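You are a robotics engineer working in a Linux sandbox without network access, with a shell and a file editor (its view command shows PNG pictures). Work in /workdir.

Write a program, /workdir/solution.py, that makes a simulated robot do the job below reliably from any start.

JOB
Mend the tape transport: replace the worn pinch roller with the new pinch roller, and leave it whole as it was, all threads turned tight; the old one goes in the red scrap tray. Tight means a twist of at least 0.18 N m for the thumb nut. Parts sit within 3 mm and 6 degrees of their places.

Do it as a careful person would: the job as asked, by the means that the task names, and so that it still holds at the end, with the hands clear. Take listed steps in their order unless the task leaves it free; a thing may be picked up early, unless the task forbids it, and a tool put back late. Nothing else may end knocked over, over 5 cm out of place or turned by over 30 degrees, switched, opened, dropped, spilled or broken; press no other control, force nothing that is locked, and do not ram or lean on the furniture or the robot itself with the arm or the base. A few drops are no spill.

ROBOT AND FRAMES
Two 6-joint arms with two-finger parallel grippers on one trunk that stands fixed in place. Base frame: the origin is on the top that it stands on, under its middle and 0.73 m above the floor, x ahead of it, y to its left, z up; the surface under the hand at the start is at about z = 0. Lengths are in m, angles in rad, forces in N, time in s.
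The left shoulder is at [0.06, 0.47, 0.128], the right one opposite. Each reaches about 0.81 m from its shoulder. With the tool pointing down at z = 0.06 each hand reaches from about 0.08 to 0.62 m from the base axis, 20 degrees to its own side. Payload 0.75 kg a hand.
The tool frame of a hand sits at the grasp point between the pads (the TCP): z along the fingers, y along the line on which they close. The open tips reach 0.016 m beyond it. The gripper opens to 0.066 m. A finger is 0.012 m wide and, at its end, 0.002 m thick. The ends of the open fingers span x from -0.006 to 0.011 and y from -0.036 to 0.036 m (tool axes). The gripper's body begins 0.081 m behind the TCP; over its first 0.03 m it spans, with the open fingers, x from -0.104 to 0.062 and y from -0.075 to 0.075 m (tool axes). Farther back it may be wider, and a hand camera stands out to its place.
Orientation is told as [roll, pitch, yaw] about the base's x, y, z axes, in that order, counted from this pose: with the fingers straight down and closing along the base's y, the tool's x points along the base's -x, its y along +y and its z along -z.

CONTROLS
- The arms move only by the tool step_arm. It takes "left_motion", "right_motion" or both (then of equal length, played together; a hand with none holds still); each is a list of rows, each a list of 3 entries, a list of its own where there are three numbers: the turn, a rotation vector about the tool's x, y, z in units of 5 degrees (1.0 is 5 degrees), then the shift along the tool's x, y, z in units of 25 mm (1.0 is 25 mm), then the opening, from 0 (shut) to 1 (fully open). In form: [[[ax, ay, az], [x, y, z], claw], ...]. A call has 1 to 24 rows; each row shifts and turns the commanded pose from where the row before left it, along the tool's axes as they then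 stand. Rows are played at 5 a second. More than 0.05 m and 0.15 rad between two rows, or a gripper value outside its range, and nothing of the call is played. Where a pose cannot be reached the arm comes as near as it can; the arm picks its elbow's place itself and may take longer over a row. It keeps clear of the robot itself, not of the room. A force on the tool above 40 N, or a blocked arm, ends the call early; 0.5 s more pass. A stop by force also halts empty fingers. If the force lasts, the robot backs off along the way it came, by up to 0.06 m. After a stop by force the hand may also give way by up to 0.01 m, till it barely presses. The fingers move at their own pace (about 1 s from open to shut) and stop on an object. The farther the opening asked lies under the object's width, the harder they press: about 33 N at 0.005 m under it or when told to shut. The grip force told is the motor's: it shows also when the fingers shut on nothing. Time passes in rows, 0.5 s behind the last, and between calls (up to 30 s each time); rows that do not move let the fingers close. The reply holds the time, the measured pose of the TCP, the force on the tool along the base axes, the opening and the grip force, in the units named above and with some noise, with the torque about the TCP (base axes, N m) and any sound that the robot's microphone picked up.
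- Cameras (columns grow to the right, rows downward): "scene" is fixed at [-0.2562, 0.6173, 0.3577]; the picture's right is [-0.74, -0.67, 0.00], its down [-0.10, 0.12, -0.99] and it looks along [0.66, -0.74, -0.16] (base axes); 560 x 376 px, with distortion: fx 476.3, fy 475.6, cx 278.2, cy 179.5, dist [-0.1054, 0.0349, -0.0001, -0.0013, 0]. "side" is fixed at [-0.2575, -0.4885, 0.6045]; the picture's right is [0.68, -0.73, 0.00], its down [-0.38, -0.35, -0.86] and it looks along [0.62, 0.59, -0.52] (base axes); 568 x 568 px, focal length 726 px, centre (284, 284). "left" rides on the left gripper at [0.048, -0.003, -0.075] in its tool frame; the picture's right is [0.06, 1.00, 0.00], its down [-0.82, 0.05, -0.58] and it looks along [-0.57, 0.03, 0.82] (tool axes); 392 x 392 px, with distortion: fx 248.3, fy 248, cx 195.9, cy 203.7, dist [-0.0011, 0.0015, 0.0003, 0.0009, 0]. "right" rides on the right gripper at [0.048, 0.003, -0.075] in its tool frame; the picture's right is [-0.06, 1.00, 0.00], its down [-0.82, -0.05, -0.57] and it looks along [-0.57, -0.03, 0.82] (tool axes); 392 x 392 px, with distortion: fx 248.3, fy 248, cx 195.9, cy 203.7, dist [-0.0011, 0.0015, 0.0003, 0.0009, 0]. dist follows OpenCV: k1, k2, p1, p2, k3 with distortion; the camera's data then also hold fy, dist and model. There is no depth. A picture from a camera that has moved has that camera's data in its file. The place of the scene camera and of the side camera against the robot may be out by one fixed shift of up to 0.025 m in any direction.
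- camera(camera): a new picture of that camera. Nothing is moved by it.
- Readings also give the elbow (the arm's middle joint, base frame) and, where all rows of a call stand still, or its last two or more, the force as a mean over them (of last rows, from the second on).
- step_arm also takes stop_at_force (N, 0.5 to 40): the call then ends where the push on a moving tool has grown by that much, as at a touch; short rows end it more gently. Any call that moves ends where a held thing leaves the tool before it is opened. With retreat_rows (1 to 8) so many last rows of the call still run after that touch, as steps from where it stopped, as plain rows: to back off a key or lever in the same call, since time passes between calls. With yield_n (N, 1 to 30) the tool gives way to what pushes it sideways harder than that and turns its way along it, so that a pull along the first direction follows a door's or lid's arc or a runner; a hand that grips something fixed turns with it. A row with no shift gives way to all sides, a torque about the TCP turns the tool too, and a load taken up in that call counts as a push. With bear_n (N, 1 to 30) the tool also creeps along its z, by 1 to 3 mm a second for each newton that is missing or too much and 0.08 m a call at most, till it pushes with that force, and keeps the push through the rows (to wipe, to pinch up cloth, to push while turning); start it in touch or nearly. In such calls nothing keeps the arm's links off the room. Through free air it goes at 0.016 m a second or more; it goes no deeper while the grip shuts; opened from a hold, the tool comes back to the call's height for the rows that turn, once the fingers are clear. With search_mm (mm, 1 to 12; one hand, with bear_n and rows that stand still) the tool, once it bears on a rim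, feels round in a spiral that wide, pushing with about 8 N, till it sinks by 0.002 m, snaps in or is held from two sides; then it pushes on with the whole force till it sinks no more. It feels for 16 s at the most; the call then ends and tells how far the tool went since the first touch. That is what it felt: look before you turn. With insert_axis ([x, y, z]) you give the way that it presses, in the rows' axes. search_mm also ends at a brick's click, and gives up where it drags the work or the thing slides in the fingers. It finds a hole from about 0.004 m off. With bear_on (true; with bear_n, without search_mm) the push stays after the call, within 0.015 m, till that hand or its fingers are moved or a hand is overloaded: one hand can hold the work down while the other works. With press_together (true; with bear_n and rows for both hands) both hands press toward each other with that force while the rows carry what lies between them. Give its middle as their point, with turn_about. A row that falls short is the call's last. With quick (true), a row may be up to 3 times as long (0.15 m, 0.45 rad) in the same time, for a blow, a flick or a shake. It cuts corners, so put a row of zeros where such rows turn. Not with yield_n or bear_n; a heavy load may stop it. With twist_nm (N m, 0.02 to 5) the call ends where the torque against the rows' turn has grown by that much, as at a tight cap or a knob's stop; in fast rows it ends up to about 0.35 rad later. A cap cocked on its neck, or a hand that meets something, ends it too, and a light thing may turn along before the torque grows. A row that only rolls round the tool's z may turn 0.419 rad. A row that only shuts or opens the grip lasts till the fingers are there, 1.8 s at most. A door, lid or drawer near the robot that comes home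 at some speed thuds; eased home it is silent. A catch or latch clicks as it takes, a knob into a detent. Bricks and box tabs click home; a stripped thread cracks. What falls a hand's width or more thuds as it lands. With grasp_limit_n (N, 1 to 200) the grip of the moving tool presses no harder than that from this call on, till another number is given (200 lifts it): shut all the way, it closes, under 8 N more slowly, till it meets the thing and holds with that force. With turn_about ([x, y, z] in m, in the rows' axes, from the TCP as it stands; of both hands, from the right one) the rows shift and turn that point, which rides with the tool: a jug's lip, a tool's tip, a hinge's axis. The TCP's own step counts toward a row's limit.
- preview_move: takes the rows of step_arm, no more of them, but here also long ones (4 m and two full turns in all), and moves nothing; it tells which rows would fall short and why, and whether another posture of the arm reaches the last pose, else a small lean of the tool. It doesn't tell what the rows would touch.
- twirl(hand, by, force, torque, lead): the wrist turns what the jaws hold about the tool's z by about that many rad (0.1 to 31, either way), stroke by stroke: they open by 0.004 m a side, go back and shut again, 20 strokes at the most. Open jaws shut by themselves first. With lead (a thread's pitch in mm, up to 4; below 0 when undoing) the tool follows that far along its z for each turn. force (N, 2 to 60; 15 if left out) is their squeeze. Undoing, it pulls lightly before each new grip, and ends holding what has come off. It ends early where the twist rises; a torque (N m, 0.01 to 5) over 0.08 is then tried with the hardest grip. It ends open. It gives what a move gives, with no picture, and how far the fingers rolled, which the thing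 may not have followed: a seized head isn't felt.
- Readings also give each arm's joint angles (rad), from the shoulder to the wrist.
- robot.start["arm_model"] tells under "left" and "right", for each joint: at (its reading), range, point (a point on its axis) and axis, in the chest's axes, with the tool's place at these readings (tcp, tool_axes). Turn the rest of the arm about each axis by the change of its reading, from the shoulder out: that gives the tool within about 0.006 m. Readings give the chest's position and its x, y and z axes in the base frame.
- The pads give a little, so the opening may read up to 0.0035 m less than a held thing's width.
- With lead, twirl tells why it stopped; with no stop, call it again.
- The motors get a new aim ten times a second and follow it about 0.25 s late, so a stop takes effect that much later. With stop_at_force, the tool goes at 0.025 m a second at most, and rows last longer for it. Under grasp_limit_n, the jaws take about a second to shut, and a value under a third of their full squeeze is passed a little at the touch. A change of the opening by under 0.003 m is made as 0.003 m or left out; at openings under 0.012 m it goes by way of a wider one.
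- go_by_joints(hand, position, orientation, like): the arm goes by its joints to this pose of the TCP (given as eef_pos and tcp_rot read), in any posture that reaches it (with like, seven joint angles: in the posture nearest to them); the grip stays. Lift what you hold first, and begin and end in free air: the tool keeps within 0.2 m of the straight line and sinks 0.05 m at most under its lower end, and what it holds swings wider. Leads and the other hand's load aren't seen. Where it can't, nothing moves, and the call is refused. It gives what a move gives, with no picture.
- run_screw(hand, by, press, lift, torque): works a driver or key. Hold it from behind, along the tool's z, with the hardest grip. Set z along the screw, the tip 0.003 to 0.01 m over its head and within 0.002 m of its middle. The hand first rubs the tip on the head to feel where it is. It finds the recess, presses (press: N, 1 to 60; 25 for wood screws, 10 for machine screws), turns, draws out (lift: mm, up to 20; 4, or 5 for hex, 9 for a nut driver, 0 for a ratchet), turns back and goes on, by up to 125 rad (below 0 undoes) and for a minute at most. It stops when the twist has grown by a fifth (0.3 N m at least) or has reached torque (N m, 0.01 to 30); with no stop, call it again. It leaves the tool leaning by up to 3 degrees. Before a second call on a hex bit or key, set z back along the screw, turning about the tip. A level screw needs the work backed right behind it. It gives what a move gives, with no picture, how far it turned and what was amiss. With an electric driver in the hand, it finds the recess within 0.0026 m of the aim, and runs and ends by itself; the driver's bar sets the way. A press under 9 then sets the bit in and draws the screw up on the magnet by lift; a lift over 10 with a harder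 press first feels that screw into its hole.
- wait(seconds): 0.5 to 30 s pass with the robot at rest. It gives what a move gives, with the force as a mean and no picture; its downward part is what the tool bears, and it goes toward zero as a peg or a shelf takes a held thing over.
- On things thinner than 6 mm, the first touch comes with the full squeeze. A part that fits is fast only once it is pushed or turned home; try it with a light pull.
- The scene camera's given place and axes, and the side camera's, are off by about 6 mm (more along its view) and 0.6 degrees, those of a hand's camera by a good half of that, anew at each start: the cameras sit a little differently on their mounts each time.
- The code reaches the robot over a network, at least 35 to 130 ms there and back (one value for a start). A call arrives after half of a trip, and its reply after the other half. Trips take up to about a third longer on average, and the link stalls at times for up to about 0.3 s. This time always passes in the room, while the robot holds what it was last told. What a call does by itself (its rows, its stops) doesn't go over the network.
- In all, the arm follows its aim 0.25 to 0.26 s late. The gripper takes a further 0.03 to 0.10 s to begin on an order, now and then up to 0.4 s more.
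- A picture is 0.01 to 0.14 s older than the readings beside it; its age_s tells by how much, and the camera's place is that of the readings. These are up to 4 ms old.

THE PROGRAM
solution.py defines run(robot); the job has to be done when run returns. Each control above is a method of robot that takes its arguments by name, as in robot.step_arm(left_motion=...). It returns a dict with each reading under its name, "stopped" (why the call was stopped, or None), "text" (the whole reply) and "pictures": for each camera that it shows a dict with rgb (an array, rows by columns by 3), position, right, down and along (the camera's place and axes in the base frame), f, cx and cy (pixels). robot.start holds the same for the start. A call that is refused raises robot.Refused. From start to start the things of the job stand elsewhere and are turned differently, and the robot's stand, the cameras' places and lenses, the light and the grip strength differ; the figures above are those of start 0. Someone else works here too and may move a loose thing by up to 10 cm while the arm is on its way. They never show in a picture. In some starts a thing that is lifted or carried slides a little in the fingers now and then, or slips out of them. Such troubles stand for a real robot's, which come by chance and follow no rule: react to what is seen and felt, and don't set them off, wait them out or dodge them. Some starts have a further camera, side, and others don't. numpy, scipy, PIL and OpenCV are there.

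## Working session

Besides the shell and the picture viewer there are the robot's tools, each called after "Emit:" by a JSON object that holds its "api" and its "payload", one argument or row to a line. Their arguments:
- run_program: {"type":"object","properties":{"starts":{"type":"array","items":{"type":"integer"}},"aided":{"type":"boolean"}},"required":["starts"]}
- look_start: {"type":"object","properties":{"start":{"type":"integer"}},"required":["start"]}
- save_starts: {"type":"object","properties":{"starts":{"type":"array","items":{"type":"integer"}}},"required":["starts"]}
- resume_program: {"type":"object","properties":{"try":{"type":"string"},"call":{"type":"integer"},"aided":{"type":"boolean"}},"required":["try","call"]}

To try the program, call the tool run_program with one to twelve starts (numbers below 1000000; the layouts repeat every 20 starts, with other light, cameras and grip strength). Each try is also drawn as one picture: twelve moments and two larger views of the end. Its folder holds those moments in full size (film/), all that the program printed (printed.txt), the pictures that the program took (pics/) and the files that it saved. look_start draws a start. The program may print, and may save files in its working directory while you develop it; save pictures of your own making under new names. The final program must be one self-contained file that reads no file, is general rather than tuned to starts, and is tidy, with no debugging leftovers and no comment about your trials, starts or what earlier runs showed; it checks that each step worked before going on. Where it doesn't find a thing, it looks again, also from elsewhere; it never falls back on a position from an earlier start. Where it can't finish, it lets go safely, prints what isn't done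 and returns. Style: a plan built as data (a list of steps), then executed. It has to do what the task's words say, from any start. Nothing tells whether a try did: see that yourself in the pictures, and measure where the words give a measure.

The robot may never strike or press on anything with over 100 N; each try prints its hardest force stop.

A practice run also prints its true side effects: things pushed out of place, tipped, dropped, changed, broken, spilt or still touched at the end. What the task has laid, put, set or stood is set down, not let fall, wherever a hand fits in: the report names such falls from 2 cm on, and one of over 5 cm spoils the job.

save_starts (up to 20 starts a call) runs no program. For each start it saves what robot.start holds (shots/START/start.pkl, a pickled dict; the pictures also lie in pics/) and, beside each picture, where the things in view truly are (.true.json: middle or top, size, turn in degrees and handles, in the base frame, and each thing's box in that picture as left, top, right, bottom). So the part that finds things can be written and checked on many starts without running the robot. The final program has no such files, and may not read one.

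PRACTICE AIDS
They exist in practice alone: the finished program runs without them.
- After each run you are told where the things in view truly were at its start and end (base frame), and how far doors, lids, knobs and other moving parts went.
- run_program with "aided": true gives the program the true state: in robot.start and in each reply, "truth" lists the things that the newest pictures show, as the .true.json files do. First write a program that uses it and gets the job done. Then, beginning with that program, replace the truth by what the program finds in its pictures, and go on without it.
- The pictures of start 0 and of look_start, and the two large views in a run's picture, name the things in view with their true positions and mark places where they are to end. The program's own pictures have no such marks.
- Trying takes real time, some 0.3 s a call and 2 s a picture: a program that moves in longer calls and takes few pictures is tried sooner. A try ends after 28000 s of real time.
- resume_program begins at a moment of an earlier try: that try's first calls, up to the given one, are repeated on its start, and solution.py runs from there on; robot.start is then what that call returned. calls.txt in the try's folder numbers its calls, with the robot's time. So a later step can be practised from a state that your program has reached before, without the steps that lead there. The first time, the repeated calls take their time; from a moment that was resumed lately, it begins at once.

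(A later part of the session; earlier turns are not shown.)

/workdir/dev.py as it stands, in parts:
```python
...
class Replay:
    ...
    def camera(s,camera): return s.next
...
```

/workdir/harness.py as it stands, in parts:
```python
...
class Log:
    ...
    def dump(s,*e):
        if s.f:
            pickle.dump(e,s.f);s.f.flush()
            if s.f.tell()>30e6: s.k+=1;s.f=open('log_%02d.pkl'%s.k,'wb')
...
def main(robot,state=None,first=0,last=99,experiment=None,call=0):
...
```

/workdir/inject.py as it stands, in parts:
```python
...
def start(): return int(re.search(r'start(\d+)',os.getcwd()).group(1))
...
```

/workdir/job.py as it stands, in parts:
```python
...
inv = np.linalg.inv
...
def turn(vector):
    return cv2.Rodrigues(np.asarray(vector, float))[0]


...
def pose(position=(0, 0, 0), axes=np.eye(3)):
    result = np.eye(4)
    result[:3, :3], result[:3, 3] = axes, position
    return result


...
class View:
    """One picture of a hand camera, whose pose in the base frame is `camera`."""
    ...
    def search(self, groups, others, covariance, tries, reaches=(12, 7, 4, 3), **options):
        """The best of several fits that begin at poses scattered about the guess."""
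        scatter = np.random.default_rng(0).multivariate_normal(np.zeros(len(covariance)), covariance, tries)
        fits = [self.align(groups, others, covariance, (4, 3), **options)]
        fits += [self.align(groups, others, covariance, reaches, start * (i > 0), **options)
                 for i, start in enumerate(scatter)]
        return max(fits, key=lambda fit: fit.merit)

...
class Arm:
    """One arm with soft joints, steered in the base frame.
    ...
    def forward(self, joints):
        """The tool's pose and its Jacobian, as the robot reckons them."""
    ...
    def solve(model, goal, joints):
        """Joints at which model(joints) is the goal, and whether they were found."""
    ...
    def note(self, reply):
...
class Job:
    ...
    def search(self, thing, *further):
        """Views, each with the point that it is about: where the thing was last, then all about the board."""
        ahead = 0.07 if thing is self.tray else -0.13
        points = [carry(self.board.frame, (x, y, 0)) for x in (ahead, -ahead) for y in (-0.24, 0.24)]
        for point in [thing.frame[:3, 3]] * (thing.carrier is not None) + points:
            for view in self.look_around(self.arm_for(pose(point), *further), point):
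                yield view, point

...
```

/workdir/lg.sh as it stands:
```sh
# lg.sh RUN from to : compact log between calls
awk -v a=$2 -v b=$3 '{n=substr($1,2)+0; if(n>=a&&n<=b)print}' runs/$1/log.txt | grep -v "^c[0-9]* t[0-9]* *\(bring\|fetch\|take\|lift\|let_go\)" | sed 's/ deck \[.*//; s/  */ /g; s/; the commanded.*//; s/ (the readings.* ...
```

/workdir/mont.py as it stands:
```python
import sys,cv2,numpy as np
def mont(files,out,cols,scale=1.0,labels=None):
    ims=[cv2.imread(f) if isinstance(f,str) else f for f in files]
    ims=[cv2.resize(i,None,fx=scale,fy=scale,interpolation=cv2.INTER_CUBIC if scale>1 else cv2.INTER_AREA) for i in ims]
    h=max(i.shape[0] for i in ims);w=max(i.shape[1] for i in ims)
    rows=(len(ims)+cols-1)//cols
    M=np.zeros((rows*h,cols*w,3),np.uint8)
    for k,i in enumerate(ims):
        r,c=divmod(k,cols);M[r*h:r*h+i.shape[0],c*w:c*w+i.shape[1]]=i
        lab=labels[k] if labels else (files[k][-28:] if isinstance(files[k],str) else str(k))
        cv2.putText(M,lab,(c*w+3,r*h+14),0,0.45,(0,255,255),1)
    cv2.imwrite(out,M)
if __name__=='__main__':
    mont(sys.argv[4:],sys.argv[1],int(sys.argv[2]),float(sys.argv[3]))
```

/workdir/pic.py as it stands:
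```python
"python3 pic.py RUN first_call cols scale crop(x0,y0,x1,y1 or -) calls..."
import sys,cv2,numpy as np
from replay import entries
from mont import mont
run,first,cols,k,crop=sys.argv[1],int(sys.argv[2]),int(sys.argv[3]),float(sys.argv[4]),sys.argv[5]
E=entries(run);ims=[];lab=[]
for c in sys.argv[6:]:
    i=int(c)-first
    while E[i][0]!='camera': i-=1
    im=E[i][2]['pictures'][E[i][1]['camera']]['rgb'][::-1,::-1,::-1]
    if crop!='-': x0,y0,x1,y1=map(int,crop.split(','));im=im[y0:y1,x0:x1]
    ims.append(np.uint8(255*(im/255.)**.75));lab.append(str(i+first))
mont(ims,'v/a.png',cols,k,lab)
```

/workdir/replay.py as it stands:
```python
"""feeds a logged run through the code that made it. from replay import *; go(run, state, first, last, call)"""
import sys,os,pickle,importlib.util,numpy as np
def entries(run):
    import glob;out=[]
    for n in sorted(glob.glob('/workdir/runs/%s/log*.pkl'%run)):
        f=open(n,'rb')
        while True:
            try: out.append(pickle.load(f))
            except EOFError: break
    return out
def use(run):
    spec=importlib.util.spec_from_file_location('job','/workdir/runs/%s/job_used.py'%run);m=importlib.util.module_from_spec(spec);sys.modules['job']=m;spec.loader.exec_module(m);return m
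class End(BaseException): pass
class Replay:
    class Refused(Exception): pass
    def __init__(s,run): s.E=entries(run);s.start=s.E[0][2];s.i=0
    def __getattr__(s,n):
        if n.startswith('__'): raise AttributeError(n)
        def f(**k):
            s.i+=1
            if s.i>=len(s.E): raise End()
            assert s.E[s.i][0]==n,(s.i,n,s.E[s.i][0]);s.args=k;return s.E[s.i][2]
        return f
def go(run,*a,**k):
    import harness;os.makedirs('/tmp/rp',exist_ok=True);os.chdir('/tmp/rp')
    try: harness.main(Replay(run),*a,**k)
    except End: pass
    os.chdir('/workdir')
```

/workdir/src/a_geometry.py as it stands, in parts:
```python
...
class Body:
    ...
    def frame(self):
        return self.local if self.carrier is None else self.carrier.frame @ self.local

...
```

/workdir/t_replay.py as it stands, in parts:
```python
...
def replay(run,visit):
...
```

View /workdir/v/a.png

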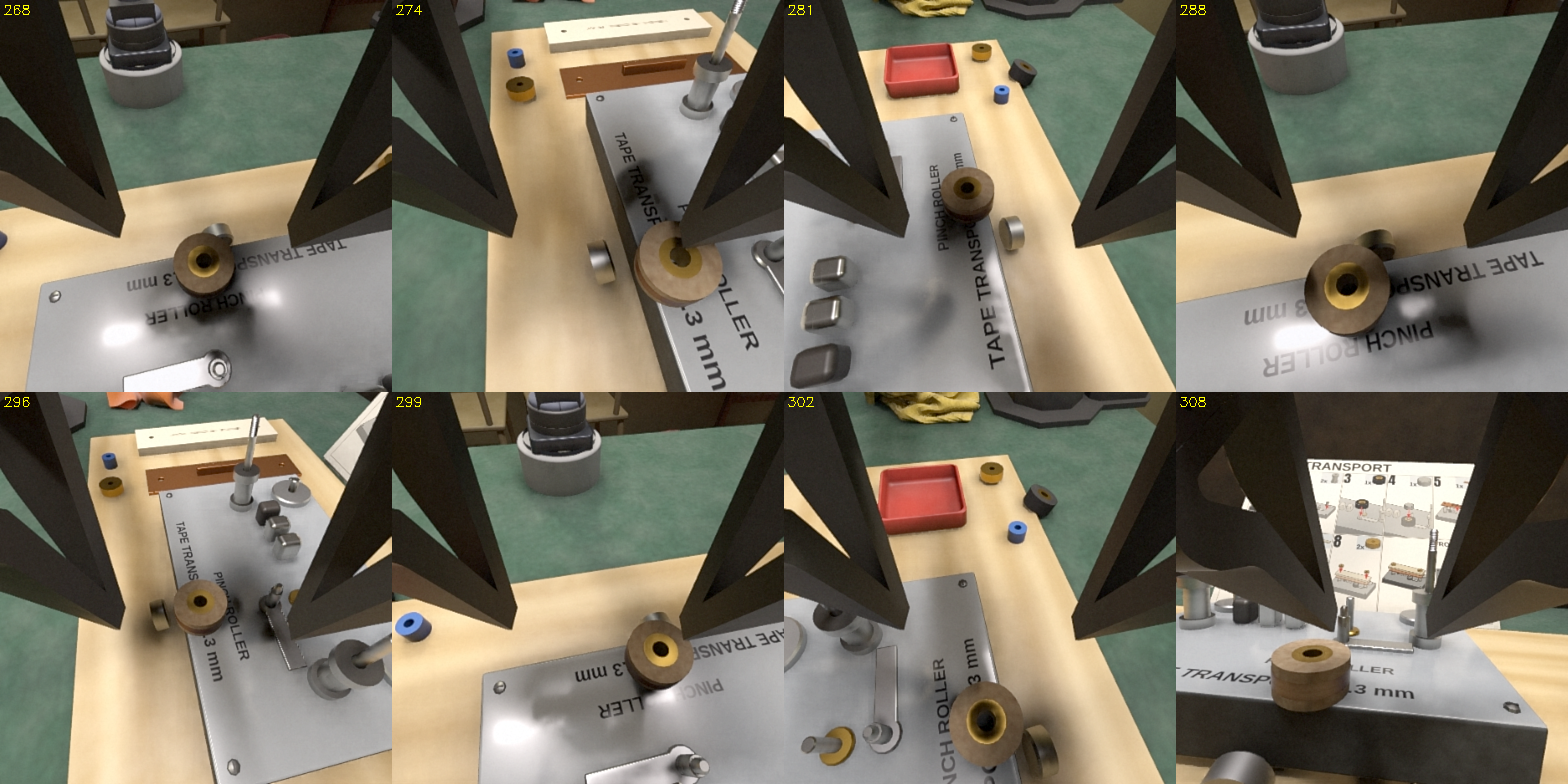

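```bash
cd /workdir; cat dump.py t_data.py t_v1.py t_v2.py viewfit.py; ls data | head -30; du -sh data runs; df -h . | tail -1
```

```text
"python3 dump.py RUN : replays a run, writes data/RUN.pkl = list of looks with beliefs and truth"
import sys,os,pickle,numpy as np,replay
run=sys.argv[1];job=replay.use(run);import harness
out=[];old=job.Job.look;oi=harness.install
def name(c): return None if c is None else getattr(c,'name',None) or c.side
def state(W): return {b.name:(name(b.carrier),b.frame.copy(),getattr(b,'untouched',None)) for b in [W.board,W.deck,W.tray,*W.parts.values()]}
def look(self,arm):
    before=state(self.world);pic=[]
    try: v=old(self,arm)
    except job.Trouble: raise
    L=harness.L;r=L.robot.E[L.n][2]
    out.append(dict(run=run,n=L.n,side=arm.side,camera=v.camera.copy(),opening=arm.opening,mount=arm.mount.copy(),tool=arm.frame.copy(),before=before,after=state(self.world),truth=r.get('truth'),picture=r['pictures'][arm.side]))
    return v
job.Job.look=look
replay.go(run)
pickle.dump(out,open('/workdir/data/%s.pkl'%run,'wb'));print(run,len(out))
"offline tests of the vision on data/*.pkl"
import sys,glob,pickle,numpy as np,time
sys.path.insert(0,'/workdir')
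import job
from job import *
from harness import TRUE
np.set_printoptions(precision=1,suppress=True,linewidth=200)
class R: start=pickle.load(open('/workdir/shots/0/start.pkl','rb'))
def setup(d,key='after'):
    arms={s:Arm(R,s,[]) for s in('left','right')};W=World(arms)
    class H:
        def __init__(s,f): s.frame=f
    B={b.name:b for b in [W.board,W.deck,W.tray,*W.parts.values()]}
    hand_=H(d['tool']);W.arms={'left':hand_,'right':hand_}
    for n,(c,f,u) in d[key].items():
        B[n].carrier=None;B[n].local=f
        if u is not None: B[n].untouched=u
    for n,(c,f,u) in d[key].items():
        if c: B[n].put(f,B.get(c,hand_))
    v=View(d['picture']);v.camera=d['camera'];v.hide_fingers(d['mount'],d['opening'])
    v.board_colour=v.colour(carry(W.board.frame,W.board.top_points((0.3,0.5,0.7,0.9))),W.bodies()[1:])
    return W,v,hand_
def truth(d,body,frame=None):
    frame=body.frame if frame is None else frame
    c=[t for t in d['truth'] or [] if t['name']==TRUE.get(body.name) and 'centre' in t]
    return min(c,key=lambda t:norm(np.array(t['centre'])-frame[:3,3])) if c else None
def looks(pat='013*'):
    for f in sorted(glob.glob('/workdir/data/%s.pkl'%pat)):
        for d in pickle.load(open(f,'rb')): yield d
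"find() on recorded looks: python3 t_v1.py names stride mode [pattern]"
from t_data import *
names=sys.argv[1].split(',');stride=int(sys.argv[2]);mode=sys.argv[3];pat=sys.argv[4] if len(sys.argv)>4 else '013*'
rng=np.random.default_rng(0);cnt={};res=[]
for d in looks(pat):
    for name in names:
        name=name.replace('_',' ')
        c,f,u=d['after'][name]
        if c!='board': continue
        if mode=='fresh' and not (u is None or u): continue
        W,v,h=setup(d);thing=W.parts.get(name,W.tray)
        t=truth(d,thing)
        if t is None or norm(np.array(t['centre'][:2])-thing.frame[:2,3])>.012: continue
        pts=carry(thing.frame,thing.top_points((1,)));vis=v.shows(v.project(pts))
        for b in W.bodies(thing): vis&=~b.hides(v.camera[:3,3],pts,b.frame)
        if vis.mean()<.75: continue
        k=(d['run'],name);cnt[k]=cnt.get(k,0)+1
        if (cnt[k]-1)%stride: continue
        dist=norm(v.camera[:3,3]-thing.frame[:3,3]);was=thing.frame.copy()
        if mode!='fresh': thing.astray=True;thing.untouched=False
        centre=was[:3,3]+np.r_[rng.uniform(-.08,.08,2),0];thing.put(level(*centre,yaw_of(was)+rng.uniform(-.5,.5)*(not thing.round)),W.board)
        if mode=='fresh': thing.carrier=None
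        t0=time.time();ok=W.find(v,thing,centre,.22 if mode=='fresh' else .14);dt=time.time()-t0
        e=(thing.frame-was)[:3,3]*1e3
        good=ok and norm(e)<6 and abs(tilt_of(thing.frame)-tilt_of(was))<.3
        res.append((name,dist,ok,good))
        if not good: print(d['run'],d['n'],name,'dist %.2f vis %.2f'%(dist,vis.mean()),ok,e if ok else '','up %.2f'%thing.frame[2,2] if ok else '','%.1fs'%dt,flush=True)
for name in sorted({r[0] for r in res}):
    for lo,hi in((0,.19),(.19,.27),(.27,.35),(.35,1)):
        R_=[r for r in res if r[0]==name and lo<=r[1]<hi]
        if R_: print(name,lo,hi,'n',len(R_),'good',sum(r[3] for r in R_),'wrong',sum(r[2] and not r[3] for r in R_))
print('last time %.1f'%dt)
"refit_held / refit / scene / gap on recorded looks"
from t_data import *
mode=sys.argv[1];pat=sys.argv[2] if len(sys.argv)>2 else '013*';S={}
old=View.locate
def loc(self,*a,**k):
    global last;last=old(self,*a,**k);return last
View.locate=loc
for d in looks(pat):
    if mode=='held':
        held=[n for n,(c,f,u) in d['before'].items() if c in('left','right')]
        if not held: continue
        W,v,h=setup(d);p=W.parts[held[0]]
        if p.carrier is not h: continue
        was=p.frame.copy();p.local=inv(h.frame)@d['before'][p.name][1] if 0 else p.local@pose((.001,0,.001))
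        rider=any(q.carrier is p for q in W.parts.values())
        ok=W.refit_held(v,h,p);e=inv(h.frame)[:3,:3]@(p.frame-was)[:3,3]*1e3
        k=(p.name.split()[-1] if 'roller' not in p.name else p.name)+' rider'*rider
        S.setdefault(k,[]).append((ok,last.support,len(last.hits),e[0],e[2]))
        if not ok or norm(e)>3: print(d['run'],d['n'],k,ok,'%.2f/%d'%(last.support,len(last.hits)),e,flush=True)
    if mode=='scene':
        W,v,h=setup(d)
        whole=[W.deck]+[p for p in W.parts.values() if p.carrier is W.deck and p.untouched];others=[b for b in W.bodies()[1:] if b not in whole]
        f=v.search([[W.board],whole],others,block_diag(spread(.001,.004),STILL,spread(.0005,.002)),1)
        od=f.hits[f.owners==2]
        S.setdefault('scene',[]).append((W.convincing(f),f.support,len(f.hits),od.mean() if len(od)>=30 else 1,0))
        if W.misses_deck(f) or (not W.convincing(f) and len(f.hits)>=30): print(d['run'],d['n'],'sup %.2f/%d deck %d/%d'%(f.support,len(f.hits),od.sum(),len(od)),flush=True)
np.set_printoptions(precision=2)
for k,l in S.items():
    A=np.array(l,float);print(k,len(A),'ok',A[:,0].mean().round(2),*[np.percentile(A[:,i],[0,5,50,95,100]) for i in(1,2,3,4)])
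"""python3 viewfit.py RUN calls... : replays a run and draws the scene fits (and locate fits) at these camera calls; keeps (view, world copy) in /tmp/vf_RUN_call.pkl"""
import sys,os,pickle,copy,cv2,numpy as np
import replay
def grab(run,calls):
    job=replay.use(run);import harness
    E=replay.entries(run)
    import glob
    sts=sorted((pickle.load(open(f,'rb'))[0],int(f[-6:-4])) for f in glob.glob('/workdir/runs/%s/state_*.pkl'%run))
    got={}
    old=job.World.look
    def look(self,arm):
        rs={k:a.robot for k,a in self.arms.items()}
        n=harness.L.n+1
        if n in calls:
            for a in self.arms.values(): a.robot=None
            before=copy.deepcopy(self)
            for k,a in self.arms.items(): a.robot=rs[k]
        v=old(self,arm)
        if n in calls:
            got[n]=(before,arm.side,E[n][2],v,self.fit_scene(v,arm,1))
            if n==goal[0]: raise replay.End()
        return v
    job.World.look=look
    goal=[0];installed=[0]
    oi=harness.install
    def inst():
        if not installed[0]: oi();installed[0]=1
    harness.install=inst
    for c in sorted(calls):
        if c in got: continue
        n0,i=max(s for s in sts if s[0]<c);goal[0]=c
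        r=replay.Replay(run);r.i=n0
        os.makedirs('/tmp/rp',exist_ok=True);os.chdir('/tmp/rp')
        try: harness.main(r,run,i,99)
        except replay.End: pass
        os.chdir('/workdir')
    return got
def draw(view,fits,k=1):
    im=np.uint8(255*(view.rgb[...,::-1]/255.)**.75);im=cv2.resize(im,None,fx=k,fy=k,interpolation=cv2.INTER_CUBIC)
    for f in fits:
        for u,g in zip(f.pixels,f.hits): cv2.circle(im,tuple(np.round((u+.5)*k-.5).astype(int).tolist()),2,(0,255,0) if g else (0,0,255),-1)
    return cv2.rotate(im,cv2.ROTATE_180)
if __name__=='__main__':
    run=sys.argv[1];calls=list(map(int,sys.argv[2:]));got=grab(run,calls)
    for c in calls: cv2.imwrite('/tmp/vf_%s_%d.png'%(run,c),draw(got[c][3],[got[c][4]]))
013_start11.pkl
013_start16.pkl
49M	data
1.9G	runs
/dev/vda        252G  4.2G   77G   6% /
```

```bash
cd /workdir; grep "INJECT\|TROUBLE\|=== STEP" runs/015_start23/log.txt | cut -c1-150 | head -30;  sh lg.sh 015_start23 170 260 | grep -v "look l\|look r\|look_closely\|held\|touch" | head -40
```

```text
c0 t0  === STEP 0 find_transport
c11 t26  === STEP 1 find_loose scrap tray
c14 t33  === STEP 2 find_loose new roller
c16 t37  === STEP 3 unscrew left nut
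c69 t136  INJECT drop left nut 0.006 0.005 0.02 0
c82 t168  === STEP 4 lay_aside left nut
c82 t168  === STEP 5 unscrew right nut
c141 t281  === STEP 6 lay_aside right nut
c148 t296  === STEP 7 lay_aside cover
c174 t331  === STEP 8 lay_aside left spacer
c189 t350    INJECT drop left spacer -0.008 0 0.01 0
c191 t353    TROUBLE the left spacer slipped out of the fingers
c265 t619    TROUBLE the left spacer is not to be found
c339 t907    TROUBLE the left spacer is not to be found
c414 t1194    TROUBLE the left spacer is not to be found
c482 t1456    TROUBLE the left spacer is not to be found
c552 t1715    TROUBLE the left spacer is not to be found
c174 accept cover [(1.0, 88)] [352.2 379.4 8. ] up 1.00 board (353 374 foot 9 yaw 180 tilt 0)
c174 === STEP 8 lay_aside left spacer
c174 surround L left spacer
c183 close_on L left spacer
c189 INJECT drop left spacer -0.008 0 0.01 0
c191 write_off left spacer
c191 TROUBLE the left spacer slipped out of the fingers
c191 recover .
c194 spot left spacer
c196 accept left spacer [(0.7, 42), (0.7, 42), (0.74, 35)] [379.1 265.2 12.3] up 0.99 board (381 264 foot 9 yaw -164 tilt 90)
c196 confirm left spacer
c198 accept left spacer False [(0.54, 19), (0.57, 33), (0.0, 0)] [379. 265.2 12.3] up 0.99 board (381 264 foot 9 yaw -164 tilt 90)
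c198 accept left spacer False [(0.7, 42), (0.7, 42), (0.74, 35)] [327.7 177.6 85. ] up 1.00 board (381 264 foot 9 yaw -164 tilt 90)
c200 accept left spacer False [(0.33, 13)] [327.7 177.6 85. ] up 1.00 board (381 264 foot 9 yaw -164 tilt 90)
c202 accept left spacer False [(0.28, 11)] [327.7 177.6 85. ] up 1.00 board (381 264 foot 9 yaw -164 tilt 90)
c204 accept left spacer False [(0.43, 23)] [327.7 177.6 85.1] up 1.00 board (381 264 foot 9 yaw -164 tilt 90)
c206 accept left spacer False [(0.3, 16)] [327.7 177.6 85.1] up 1.00 board (381 264 foot 9 yaw -164 tilt 90)
c208 accept left spacer False [(0.3, 16)] [327.7 177.6 85.2] up 1.00 board (381 264 foot 9 yaw -164 tilt 90)
c212 accept left spacer False [(0.62, 35), (0.71, 12), (0.51, 29)] [328.2 177.5 85.2] up 1.00 board (381 264 foot 9 yaw -164 tilt 90)
c214 accept left spacer False [(0.0, 0)] [328.2 177.5 85.2] up 1.00 board (381 264 foot 9 yaw -164 tilt 90)
c216 accept left spacer False [(0.0, 0)] [328.3 177.5 85.2] up 1.00 board (381 264 foot 9 yaw -164 tilt 90)
c218 accept left spacer False [(0.57, 30)] [328.2 177.5 85.1] up 1.00 board (381 264 foot 9 yaw -164 tilt 90)
c220 accept left spacer False [(0.0, 0)] [328.2 177.4 85.1] up 1.00 board (381 264 foot 9 yaw -164 tilt 90)
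c223 accept left spacer False [(0.0, 0)] [328.2 177.4 85.1] up 1.00 board (381 264 foot 9 yaw -164 tilt 90)
c227 accept left spacer False [(0.0, 0)] [328.1 177.5 85.1] up 1.00 board (381 264 foot 9 yaw -164 tilt 90)
c229 accept left spacer False [(0.0, 0)] [328.2 177.4 85.2] up 1.00 board (381 264 foot 9 yaw -164 tilt 90)
c231 accept left spacer False [(0.0, 0)] [328.2 177.4 85.2] up 1.00 board (381 264 foot 9 yaw -164 tilt 90)
c233 accept left spacer False [(0.4, 21)] [328.3 177.4 85.1] up 1.00 board (381 264 foot 9 yaw -164 tilt 90)
c235 accept left spacer False [(0.0, 0)] [328.3 177.4 85.1] up 1.00 board (335 8 foot 85 yaw -90 tilt 0)
c239 accept left spacer False [(0.0, 0)] [328.4 177.5 85.1] up 1.00 board (381 264 foot 9 yaw -164 tilt 90)
c241 accept left spacer False [(0.0, 0)] [328.5 177.7 85.1] up 1.00 board (335 8 foot 85 yaw -90 tilt 0)
c243 accept left spacer False [(0.0, 0)] [328.6 177.6 85.1] up 1.00 board (335 8 foot 85 yaw -90 tilt 0)
c245 accept left spacer False [(0.0, 0)] [328.6 177.6 85.1] up 1.00 board (381 264 foot 9 yaw -164 tilt 90)
c247 accept left spacer False [(0.0, 0)] [328.6 177.6 85.1] up 1.00 board (335 8 foot 85 yaw -90 tilt 0)
c250 accept left spacer False [(0.0, 0)] [328.6 177.5 85.1] up 1.00 board (335 8 foot 85 yaw -90 tilt 0)
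c254 accept left spacer False [(0.68, 41), (0.67, 40), (0.6, 36)] [328.6 177.5 85.1] up 1.00 board (381 264 foot 9 yaw -164 tilt 90)
c256 accept left spacer False [(0.84, 48), (0.82, 49), (0.72, 42)] [328.6 177.5 85.1] up 1.00 board (381 264 foot 9 yaw -164 tilt 90)
c258 accept left spacer False [(0.77, 46), (0.73, 44), (0.0, 0)] [328.6 177.6 85.2] up 1.00 board (381 264 foot 9 yaw -164 tilt 90)
c260 accept left spacer [(0.83, 50), (0.85, 51), (0.72, 43)] [384.5 269. 11.7] up 0.95 board (381 264 foot 9 yaw -164 tilt 90)
c260 confirm left spacer
```

```bash
cd /workdir; export OMP_NUM_THREADS=1; sh lg.sh 015_start23 60 82 | grep -v "look l\|look r\|look_closely" | head -30; python3 pic.py 015_start23 0 4 1.0 - 73 76 79 82 196 198 258 262
```

```text
c64 touch tool [ -0.2 82.5 137. ] F 6.0 -3.5 -0.1 open 26.9
c64 turned out 7.357 w 2.884 tz -0.04 open 26.9
c64 comes_off L left nut
c65 touch tool [ 0.1 82.1 140. ] F -0.9 1.8 -9.0 open 26.9 force=0.0
c66 touch tool [ 0.8 81.5 144.2] F 1.4 -0.9 -7.3 open 26.9 force=0.0
c67 touch tool [ 0.1 80.4 144.8] F 5.4 -4.2 -3.4 open 26.9
c69 held left nut sup 1.00/47 local [ 0.6 0.2 19.1] tilt 0.5 at [ 0.1 78.4 134.9] 0.3 open 26.9 (335 168 foot 134 yaw 33 tilt 0)
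c69 INJECT drop left nut 0.006 0.005 0.02 0
c71 !! heard: thud
c71 touch tool [ 6.5 84.5 176.8] F -0.2 -0.6 -5.7 open 0.0
c71 write_off left nut
c71 recover .
c72 touch tool [ 6.7 84.4 177.3] F 0.7 -1.0 -5.0 open 12.0
c74 spot left nut
c76 accept left nut [(0.93, 70), (0.93, 70), (0.92, 67)] [418.4 182.7 21.9] up -0.00 board (425 177 foot 4 yaw 93 tilt 90)
c76 confirm left nut
c78 accept left nut [(0.94, 51), (0.89, 48), (0.73, 38)] [417.9 183.2 21.9] up 0.00 board (425 177 foot 4 yaw 93 tilt 90)
c82 accept left nut [(0.94, 76)] [417.9 182.7 22. ] up 0.00 board (425 177 foot 4 yaw 93 tilt 90)
c82 === STEP 4 lay_aside left nut
c82 === STEP 5 unscrew right nut
c82 surround L right nut
```

View /workdir/v/a.png

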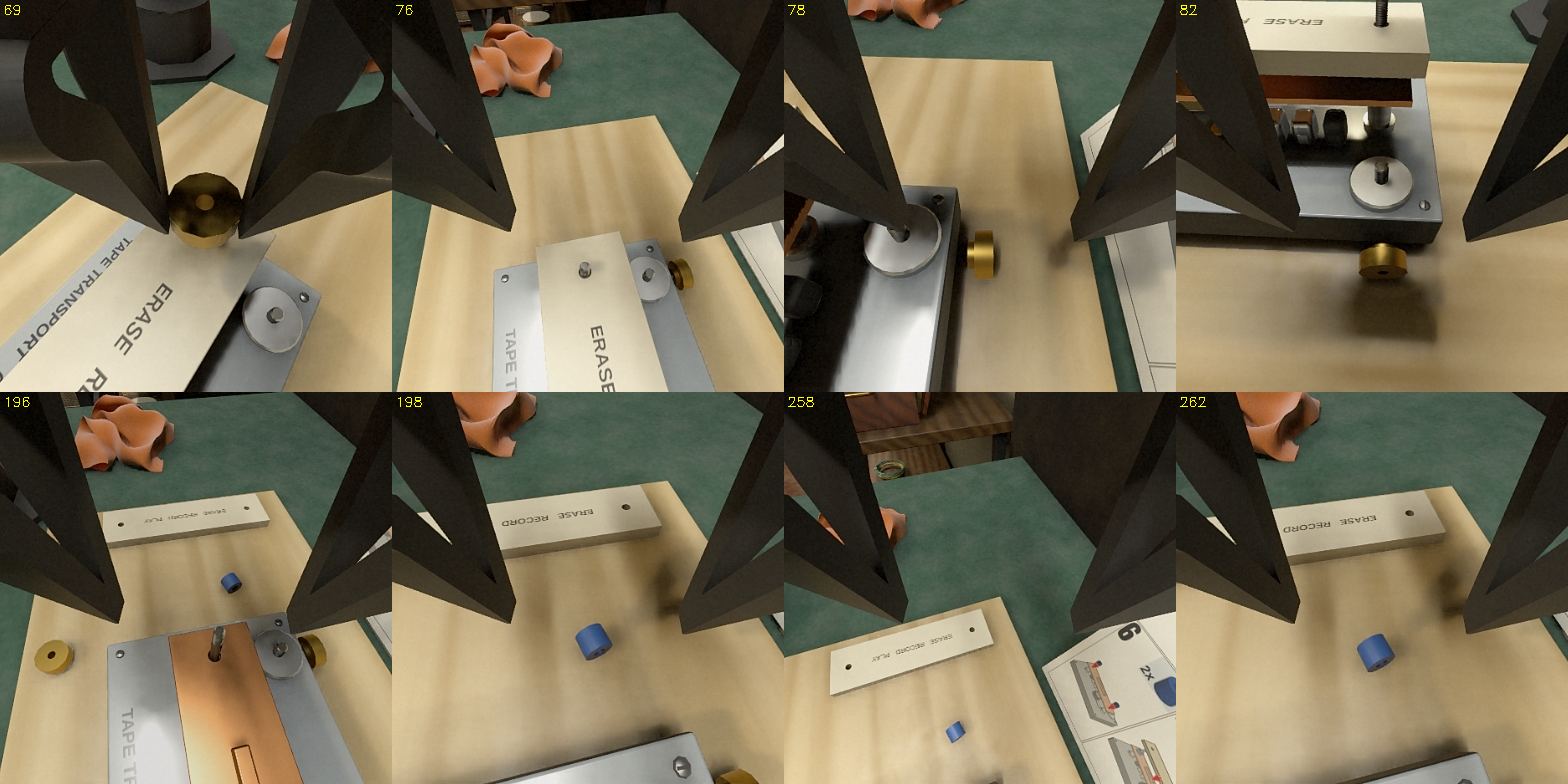

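```bash
cd /workdir; export OMP_NUM_THREADS=1; cat > dump.py <<'E'
"python3 dump.py RUN [experiment] : replays a run, writes data/RUN_k.pkl = list of looks with beliefs and truth"
import sys,os,re,pickle,numpy as np,replay
run=sys.argv[1];job=replay.use(run);import harness,inject
inject.start=lambda:int(re.search(r'start(\d+)',run).group(1))
out=[];old=job.Job.look;oi=harness.install
def name(c): return None if c is None else getattr(c,'name',None) or c.side
def state(W): return {b.name:(name(b.carrier),b.frame.copy(),getattr(b,'untouched',None),b.astray) for b in [W.board,W.deck,W.tray,*W.parts.values()]}
def look(self,arm):
    before=state(self.world);pic=[]
    try: v=old(self,arm)
    except job.Trouble: raise
    L=harness.L;r=L.robot.E[L.n][2]
    out.append(dict(run=run,n=L.n,step=harness.STEP,side=arm.side,camera=v.camera.copy(),opening=arm.opening,mount=arm.mount.copy(),tool=arm.frame.copy(),before=before,after=state(self.world),truth=r.get('truth'),picture=r['pictures'][arm.side],board_colour=v.board_colour))
    return v
job.Job.look=look
os.makedirs('/tmp/rp'+run,exist_ok=True);os.chdir('/tmp/rp'+run)
try: harness.main(replay.Replay(run),experiment=getattr(inject,sys.argv[2]) if len(sys.argv)>2 else None)
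except replay.End: pass
for k in range(0,len(out),60): pickle.dump(out[k:k+60],open('/workdir/data/%s_%02d.pkl'%(run,k//60),'wb'))
print(run,len(out))
E
(for s in 23 21 20 31 26 29; do python3 dump.py 015_start$s r015 | tail -1; done > /tmp/dumpa.txt 2>&1 &) ; (for s in 38 22 37 28 33 36; do python3 dump.py 015_start$s r015 | tail -1; done > /tmp/dumpb.txt 2>&1 &) ; cat an_enter2.py; ls runs/015_start20; head -5 runs/015_start20/calls.txt | cut -c1-300
```

```text
import re,sys,glob
import numpy as np
run=sys.argv[1];want=sys.argv[2]
SE={'new roller':(-14,-28),'cap':(-14,-28),'left nut':(0,82),'right nut':(0,-82),'left spacer':(0,82),'right spacer':(0,-82),'cover':(0,0),'shield':(0,0)}
for d in sorted(glob.glob('runs/%s_start*'%run),key=lambda d:int(d.split('start')[1])):
    cur=None;out=[]
    for l in open(d+'/log.txt'):
        m=re.search(r' enter (\w) (.*)',l)
        if m:
            cur=m.group(2).strip()
            if want in cur: out.append('\n   %s %s:'%(m.group(1),cur))
            continue
        if re.search('let_go|TROUBLE|=== STEP|turned',l):
            if cur and want in cur and 'TROUBLE' in l: out.append('TROUBLE')
            cur=None
        if cur and want in cur:
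            m=re.search(r'held .* at \[(.*?)\] (\S+) open.*foot (\d+)',l)
            if m:
                x,y,z=map(float,m.group(1).split());s=SE[cur]
                out.append('(%.1f %.1f %.1f|%s)'%(x-s[0],y-s[1],z,m.group(3)))
    print(d.split('_')[1],' '.join(out)[:int(sys.argv[3]) if len(sys.argv)>3 else 420])
calls.txt
film
film.png
job_used.py
log.txt
log_00.pkl
log_01.pkl
log_02.pkl
log_03.pkl
pics
printed.txt
solution.py
state_00.pkl
state_01.pkl
state_02.pkl
state_03.pkl
state_04.pkl
state_05.pkl
state_06.pkl
state_07.pkl
state_08.pkl
state_09.pkl
state_10.pkl
state_11.pkl
state_12.pkl
state_13.pkl
state_14.pkl
state_15.pkl
state_16.pkl
state_17.pkl
state_18.pkl
state_19.pkl
state_20.pkl
state_21.pkl
state_22.pkl
1 0.1 s camera
2 6.8 s step_arm
3 9.8 s step_arm
4 9.9 s camera
5 14.8 s step_arm
```

```bash
cd /workdir; n=$(grep -m1 "enter . cap" runs/015_start20/log.txt | sed 's/^c\([0-9]*\).*/\1/'); echo $n; sh lg.sh 015_start20 $n $((n+75)) | sed 's/local.*tilt/t/; s/sup [0-9.]* b[0-9]* d[0-9/]*//' | head -90
```

```text
332
c332 look l  tool [-120.7 -87.7 69.4] w1.21
c332 held cap sup 0.98/52 t 0)
c332 enter L cap
c334 look l  tool [ -9.6 -28.6 109.5] w0.94
c334 held cap sup 0.96/52 t 0)
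c335 touch tool [-13.6 -30.4 98.6] F 11.8 -15.3 1.1 open 22.8
c336 look l  tool [-13.5 -30. 98.6] w0.95
c336 held cap sup 0.98/52 t 1)
c342 look l  tool [ -9.9 -28. 99.7] w0.95
c342 held cap sup 0.98/52 t 2)
c347 dip L 0.01283
c348 touch tool [-10.6 -30.5 91.5] F -8.1 13.5 3.3 open 22.8
c349 look l  tool [-10.2 -30.5 91.5] w0.95
c349 held cap sup 0.94/52 t 1)
c349 dip L -0.006769
c350 touch tool [-10.2 -31.5 98.3] F 3.1 -3.8 -4.9 open 22.8
c351 look l  tool [-10.3 -31.2 98.4] w0.95
c351 held cap sup 0.96/52 t 1)
c357 look l  tool [-10.4 -28. 100.8] w0.95
c357 held cap sup 0.94/52 t 1)
c362 dip L 0.0137
c363 touch tool [-12. -26.7 91.3] F -8.1 12.8 6.5 open 22.8
c364 look l  tool [-11.8 -26.8 91.5] w0.95
c364 held cap sup 0.96/52 t 0)
c364 dip L -0.006727
c365 touch tool [-11.8 -26.2 95.1] F 3.7 -6.7 -4.1 open 22.8
c366 look l  tool [-11.8 -26.2 95.3] w0.95
c366 held cap sup 0.98/52 t 0)
c369 look l  tool [ -9.3 -28.2 96.7] w0.94
c369 held cap sup 0.96/52 t 1)
c374 dip L 0.01227
c375 touch tool [ -9.9 -28.3 90.3] F -6.6 7.9 8.4 open 22.8
c376 look l  tool [ -9.8 -28.4 90.4] w0.94
c376 held cap sup 0.92/52 t 0)
c376 dip L -0.007836
c377 touch tool [ -9.5 -28.8 96.9] F 5.8 -9.3 -2.6 open 22.8
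c378 look l  tool [ -9.4 -28.7 97.2] w0.94
c378 held cap sup 0.92/52 t 1)
c383 look l  tool [-10.9 -27.9 98.1] w0.95
c383 held cap sup 0.94/52 t 1)
c383 dip L 0.01284
c384 touch tool [-10.4 -28.6 90.1] F -3.2 7.3 6.3 open 22.8
c385 look l  tool [-10.5 -28.4 90.1] w0.94
c385 held cap sup 0.92/52 t 0)
c385 dip L 0.004841
c386 touch tool [-10.7 -28.1 86.3] F -7.1 13.1 0.6 open 22.8
c387 look l  tool [-10.6 -28.1 86.2] w0.94
c387 held cap sup 0.96/52 t 1)
c388 touch tool [-11. -28.2 83.6] F -4.0 6.3 2.2 open 36.0
c389 inspect L cap 0.003
c390 look l  tool [-10.7 -29.5 122.2] w0.95
c390 gap cap 1.1 sup 0.96/80 (321 62 foot 66 yaw -90 tilt 0)
c390 === STEP 14 push_home cap
c390 press L cap
c392 look l  tool [-10.9 -29. 118.8] w0.95
c394 look l  tool [ -9.5 -28.1 106.1] w0.95
c395 touch tool [-10.4 -26.9 95.5] F 2.5 -2.9 4.3 open 0.0
c396 touch tool [-10.2 -27.2 93.9] F 0.2 0.9 11.4 open 0.0 force=-9
c397 touch tool [-10.2 -27.1 93.7] F 4.0 -4.5 20.1 open 0.0 force=-14
c398 !! heard: snap
c398 touch tool [-10.1 -26.9 92.8] F 4.8 -6.2 21.7 open 0.0 force=-19
c399 === STEP 15 scrap worn roller
c399 spot worn roller .
c399 look_closely R worn roller
c403 look r  tool [-126.2 -89.7 85.5] w-1.25
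c403 accept worn roller [(0.88, 69)] [216.1 0.8 8.9] up 1.00 board (210 1 foot 9 yaw -89 tilt 0)
c403 surround R worn roller
c405 look r  tool [-121.3 -90. 51.1] w-1.24
c405 accept worn roller [(0.93, 87)] [216.4 0.9 8.6] up 1.00 board (210 1 foot 9 yaw -89 tilt 0)
c407 look r  tool [-121.2 -90.6 27.1] w-1.23
```

```bash
cd /workdir; export OMP_NUM_THREADS=1; cat > an_j.py <<'E'
import sys,pickle,numpy as np
from replay import entries
from job import *
np.set_printoptions(precision=1,suppress=True,linewidth=220,formatter={'float':lambda x:'%6.1f'%x})
run,side,a,b=sys.argv[1],sys.argv[2],int(sys.argv[3]),int(sys.argv[4]);E=entries(run)
class R: start=E[0][2]
A=Arm(R,side,[]);q0=None;asked=None
for c in range(a,b):
    n,k,r=E[c]
    if n=='camera':
        v=View(r['pictures'][side]);q=A.solve(A.forward,v.camera@inv(A.told_mount),A.joints)[0];f=A.forward(q)[0]
        if q0 is not None: print(c,'cam   ',(q-q0)*1e3,(f[:3,3]-p0)*1e3)
        continue
    before=A.told.copy();qb=A.joints.copy();A.note(r)
    if q0 is None: q0=A.joints.copy();p0=A.told[:3,3].copy()
    f=np.eye(4)
    for row in k[side+'_motion']: f=f@pose(np.array(row[1])*.025,turn(np.radians(np.array(row[0])*5)))
    print(c,'n%2d   '%len(k[side+'_motion']),(A.joints-q0)*1e3,(A.told[:3,3]-p0)*1e3,'cmd',(A.solve(A.forward,before@f,qb)[0]-qb)*1e3,'F',np.array(r[side+'_contact_force']))
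E
python3 an_j.py 015_start20 left 335 388
```

```text
335 n 6    [   0.0    0.0    0.0    0.0    0.0    0.0] [   0.0    0.0    0.0] cmd [  11.3  -39.5   26.9   -4.2  -45.7    6.2] F [  11.8  -15.3    1.1]
336 cam    [  -1.0   -0.4    1.4    0.5   -1.0   -2.6] [   0.2    0.3   -0.2]
337 n 1    [   0.3   -1.7    2.7   -2.8   -4.1   -2.1] [   0.4    0.1    0.0] cmd [  -4.7   -0.1    0.1   -0.1   -1.3   -5.3] F [  10.4  -16.8    0.6]
338 n 1    [  -4.2   -2.0    5.1   -2.2   -6.9   -3.9] [   2.1    1.3   -0.5] cmd [  -6.1   -0.1    0.1   -0.2   -0.3    0.7] F [   9.6  -16.8    0.7]
339 n 1    [  -3.5   -7.2    8.3   -5.1   -9.6   -1.5] [   2.2    1.6    1.0] cmd [  -2.2   -0.0    0.0   -0.1   -1.4    4.3] F [  10.1  -16.1   -0.4]
340 n 1    [ -11.5   -7.3    9.3    0.1  -14.2   -1.6] [   4.9    2.6    0.8] cmd [  -1.7    0.0   -0.0   -0.0   -2.5    1.3] F [   7.5  -13.0    0.2]
341 n 1    [  -7.4   -7.8   10.0   -2.8  -14.0   -0.9] [   3.6    2.0    0.8] cmd [   7.2   -0.0    0.0    0.2    8.8   -6.1] F [  10.3  -14.2   -1.0]
342 cam    [  -8.1   -6.9    8.0   -2.1  -11.9   -2.2] [   3.8    2.0    1.0]
343 n 1    [  -6.5   -8.3   12.6   -3.5  -11.6   -0.9] [   2.7    2.8    0.3] cmd [   0.6    0.0   -0.0    0.0    2.9    3.0] F [  10.8  -15.5    0.2]
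344 n 1    [  -6.3   -8.7   12.5   -3.5  -11.1   -0.7] [   2.6    2.8    0.5] cmd [   0.5   -0.1   -0.0    0.0  -12.9    1.1] F [   0.7   -0.1   -5.0]
345 n 1    [  -8.7   -9.3   11.7    2.7   -7.7   -4.4] [   2.3    3.1    1.1] cmd [  -6.5   33.9  -14.8    5.6   16.8   -6.5] F [  -8.5   11.7   -3.8]
346 n 1    [  -9.4   -3.5    0.2   -3.6   -0.4   -3.5] [   4.4    2.8    1.6] cmd [   2.6    9.9  -11.7   -5.5    6.0   -0.1] F [  -9.3   14.2   -4.4]
347 n 1    [  -3.9    4.4   -5.2   -4.8   -1.2    2.1] [   3.2    0.3   -0.6] cmd [   4.9    4.1   -0.1   -0.1   -8.9    6.6] F [  -9.5   14.9   -2.4]
348 n 6    [  -3.5   18.9   -7.0   -3.0   -4.2    1.9] [   3.1   -0.5   -7.1] cmd [   0.1   26.0    0.3   -0.1   -0.2    0.0] F [  -8.1   13.5    3.3]
349 cam    [  -4.1   19.8   -8.5   -2.5   -3.2    1.0] [   3.4   -0.5   -7.1]
350 n 5    [  -3.9    7.6  -11.2   -0.1   -1.4    2.2] [   3.3   -1.5   -0.4] cmd [  -0.5  -64.2   -0.0    1.3    0.0   -1.2] F [   3.1   -3.8   -4.9]
351 cam    [  -5.1    7.6  -11.0    1.5   -0.9    0.3] [   3.4   -1.2   -0.5]
352 n 2    [ -10.9    4.9  -10.4    4.4    6.5  -13.7] [   4.4    1.3    0.7] cmd [  -9.6    1.7    0.0    3.7   17.9  -11.1] F [   5.3   -9.7   -2.0]
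353 n 1    [ -10.8    3.5   -8.9    3.6    5.5   -4.4] [   4.4    1.5    0.9] cmd [   6.7    0.1   -0.1    0.1    2.8   11.4] F [   9.4  -12.3   -2.1]
354 n 1    [  -5.0    4.3  -11.9    0.3   14.1   -5.9] [   2.1    1.1    1.4] cmd [   1.5    0.0    0.0    0.0    2.2   -6.6] F [   5.9   -7.6   -4.5]
355 n 1    [  -9.5    3.1  -10.9    1.1    6.3   -6.5] [   4.5    1.1    1.7] cmd [  -6.6   -0.0    0.0   -0.1   -9.5    5.6] F [   8.6  -12.8   -0.3]
356 n 1    [ -10.2    1.1   -8.5    6.4   10.7   -3.3] [   3.1    1.9    2.0] cmd [   5.2    0.0    0.0    0.1   10.5    1.8] F [   6.8  -11.9   -2.1]
357 cam    [ -10.6    2.5  -11.2    6.5   13.2   -4.8] [   3.4    1.9    2.1]
358 n 1    [  -9.4    0.9   -9.0    3.5   11.9   -4.9] [   3.2    2.1    2.2] cmd [  -0.1   -0.0   -0.0    0.1   -9.7  -10.5] F [   9.5  -12.0   -1.6]
359 n 1    [  -9.1    1.8  -10.8    2.3    5.9   -8.4] [   4.2    0.8    2.3] cmd [   0.6   33.5    0.5    0.1   -4.4   -1.0] F [   0.0    2.0    3.3]
360 n 1    [  -8.9    2.0   -9.4    3.4    6.3   -8.4] [   3.7    1.0    1.8] cmd [   0.8    4.1    0.0    0.0   11.1    7.7] F [   1.1   -2.3    4.7]
361 n 1    [  -7.8    0.8   -5.4    3.4    3.5   -7.4] [   3.0    1.1    1.2] cmd [  -0.2    0.0   -0.0   -0.0    2.1    2.3] F [   3.6   -3.0    3.8]
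362 n 1    [  -7.5    4.6   -8.5    2.7   15.8   -4.9] [   2.0    2.5    0.3] cmd [  -4.1    0.0   -0.0    0.1    0.2    1.4] F [  -5.2    8.5   -0.9]
363 n 6    [  -8.4   19.7   -7.7    4.0   15.2   -1.6] [   1.8    3.1   -7.2] cmd [   0.0   31.8    0.4   -0.1   -0.2    0.1] F [  -8.1   12.8    6.5]
364 cam    [  -8.9   20.6  -10.4    6.2   17.9   -2.4] [   1.8    2.9   -6.8]
365 n 5    [  -9.2   13.0  -10.2    4.9   21.5   -1.3] [   1.8    3.5   -3.2] cmd [  -0.0  -64.9   -0.9   -0.0    2.6    0.0] F [   3.7   -6.7   -4.1]
366 cam    [  -9.7   12.5  -10.0    6.3   21.6   -2.9] [   1.7    3.5   -3.0]
367 n 2    [ -11.2    9.7   -8.6    5.7   15.3   -4.4] [   3.0    3.2   -2.1] cmd [  -3.7    5.6    0.1   -0.2   -9.9   -8.7] F [   3.1   -6.0   -2.0]
368 n 1    [ -10.1    8.8   -7.6    3.9    5.5  -10.0] [   3.8    1.7   -2.0] cmd [   2.3   -0.1   -0.0    0.0   -8.7   -3.1] F [   3.5   -4.7   -2.8]
369 cam    [ -11.5   10.3  -10.8    5.5    7.7  -11.9] [   4.3    1.6   -1.8]
370 n 1    [ -10.5    7.7   -6.7    5.2    4.2   -9.6] [   3.8    1.6   -1.7] cmd [   2.2    0.0   -0.0    0.1    1.7    7.8] F [   5.1   -6.4   -0.1]
371 n 1    [ -11.2    9.0   -9.3    3.3    2.7   -1.9] [   4.9    1.2   -1.6] cmd [  -1.0   -0.0   -0.0   -0.0   -4.2    2.0] F [   4.8   -6.2   -2.0]
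372 n 1    [ -10.0    7.4   -7.8    4.7    2.5   -5.9] [   4.0    1.0   -1.3] cmd [   2.9    0.0    0.0    0.1   10.4   -8.8] F [   4.4   -4.5   -4.0]
373 n 1    [ -10.0    8.4   -9.7    6.8    7.5   -8.4] [   3.4    1.2   -1.2] cmd [  -2.6   -0.0    0.0   -0.0    1.3   -1.0] F [   8.2  -13.0    0.6]
374 n 1    [ -11.0    7.2   -8.4    8.0    5.8   -9.6] [   3.6    1.3   -1.0] cmd [  -3.1   -0.0    0.0   -0.1   -7.7   -0.2] F [   0.9   -2.5   -3.5]
375 n 6    [ -10.0   22.1   -8.7    5.1    3.9   -8.4] [   3.7    1.4   -8.1] cmd [   0.1   59.2    0.1    0.2   -0.0   -0.1] F [  -6.6    7.9    8.4]
376 cam    [ -10.7   22.9  -10.4    6.4    5.6  -10.5] [   3.8    1.3   -8.0]
377 n 5    [ -10.5    9.4   -9.9    5.7    4.9  -10.7] [   4.1    1.0   -1.6] cmd [   0.1  -65.1    0.3   -0.2   -0.2    0.1] F [   5.8   -9.3   -2.6]
378 cam    [ -11.4    9.3   -9.9    7.3    4.5  -12.0] [   4.2    1.0   -1.6]
379 n 1    [  -9.0    7.4   -7.3    3.5    3.9   -8.7] [   3.6    1.2   -1.4] cmd [   6.3    2.5   -0.0    0.2   10.8    6.8] F [   5.1   -8.4   -2.8]
380 n 1    [  -7.0    7.7   -9.1    5.3   11.4   -5.0] [   1.9    1.3   -1.0] cmd [   0.7    0.0    0.0   -0.0    4.0    4.0] F [   6.4   -9.1   -2.5]
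381 n 1    [ -11.3    6.6   -7.7    5.9   10.3   -5.5] [   3.5    2.5   -0.9] cmd [  -6.6    0.0   -0.1   -0.1   -6.3   -2.9] F [   3.6   -6.9   -3.3]
382 n 1    [  -9.1    7.1   -9.6    5.1   11.0   -3.0] [   2.9    1.7   -0.6] cmd [   6.2   -0.1    0.0    0.2   -4.6   -1.5] F [   5.2   -6.5   -1.6]
383 cam    [  -8.9    6.3   -8.1    5.0   10.9   -4.0] [   2.7    1.9   -0.6]
384 n 6    [  -7.7   21.9   -7.0    2.2    2.8   -7.6] [   3.1    1.3   -8.5] cmd [  -0.1   62.3    0.8    0.2   -0.4   -0.1] F [  -3.2    7.3    6.3]
385 cam    [  -8.3   22.6   -8.4    3.7    5.4   -8.4] [   3.0    1.4   -8.4]
386 n 4    [  -7.7   31.2  -10.0    2.7    7.9   -7.8] [   2.7    1.7  -12.1] cmd [   0.0   -0.1    0.0    0.0   -0.0    0.0] F [  -7.1   13.1    0.6]
387 cam    [  -8.5   32.1  -11.4    3.7    8.4   -8.7] [   3.0    1.6  -12.1]
```

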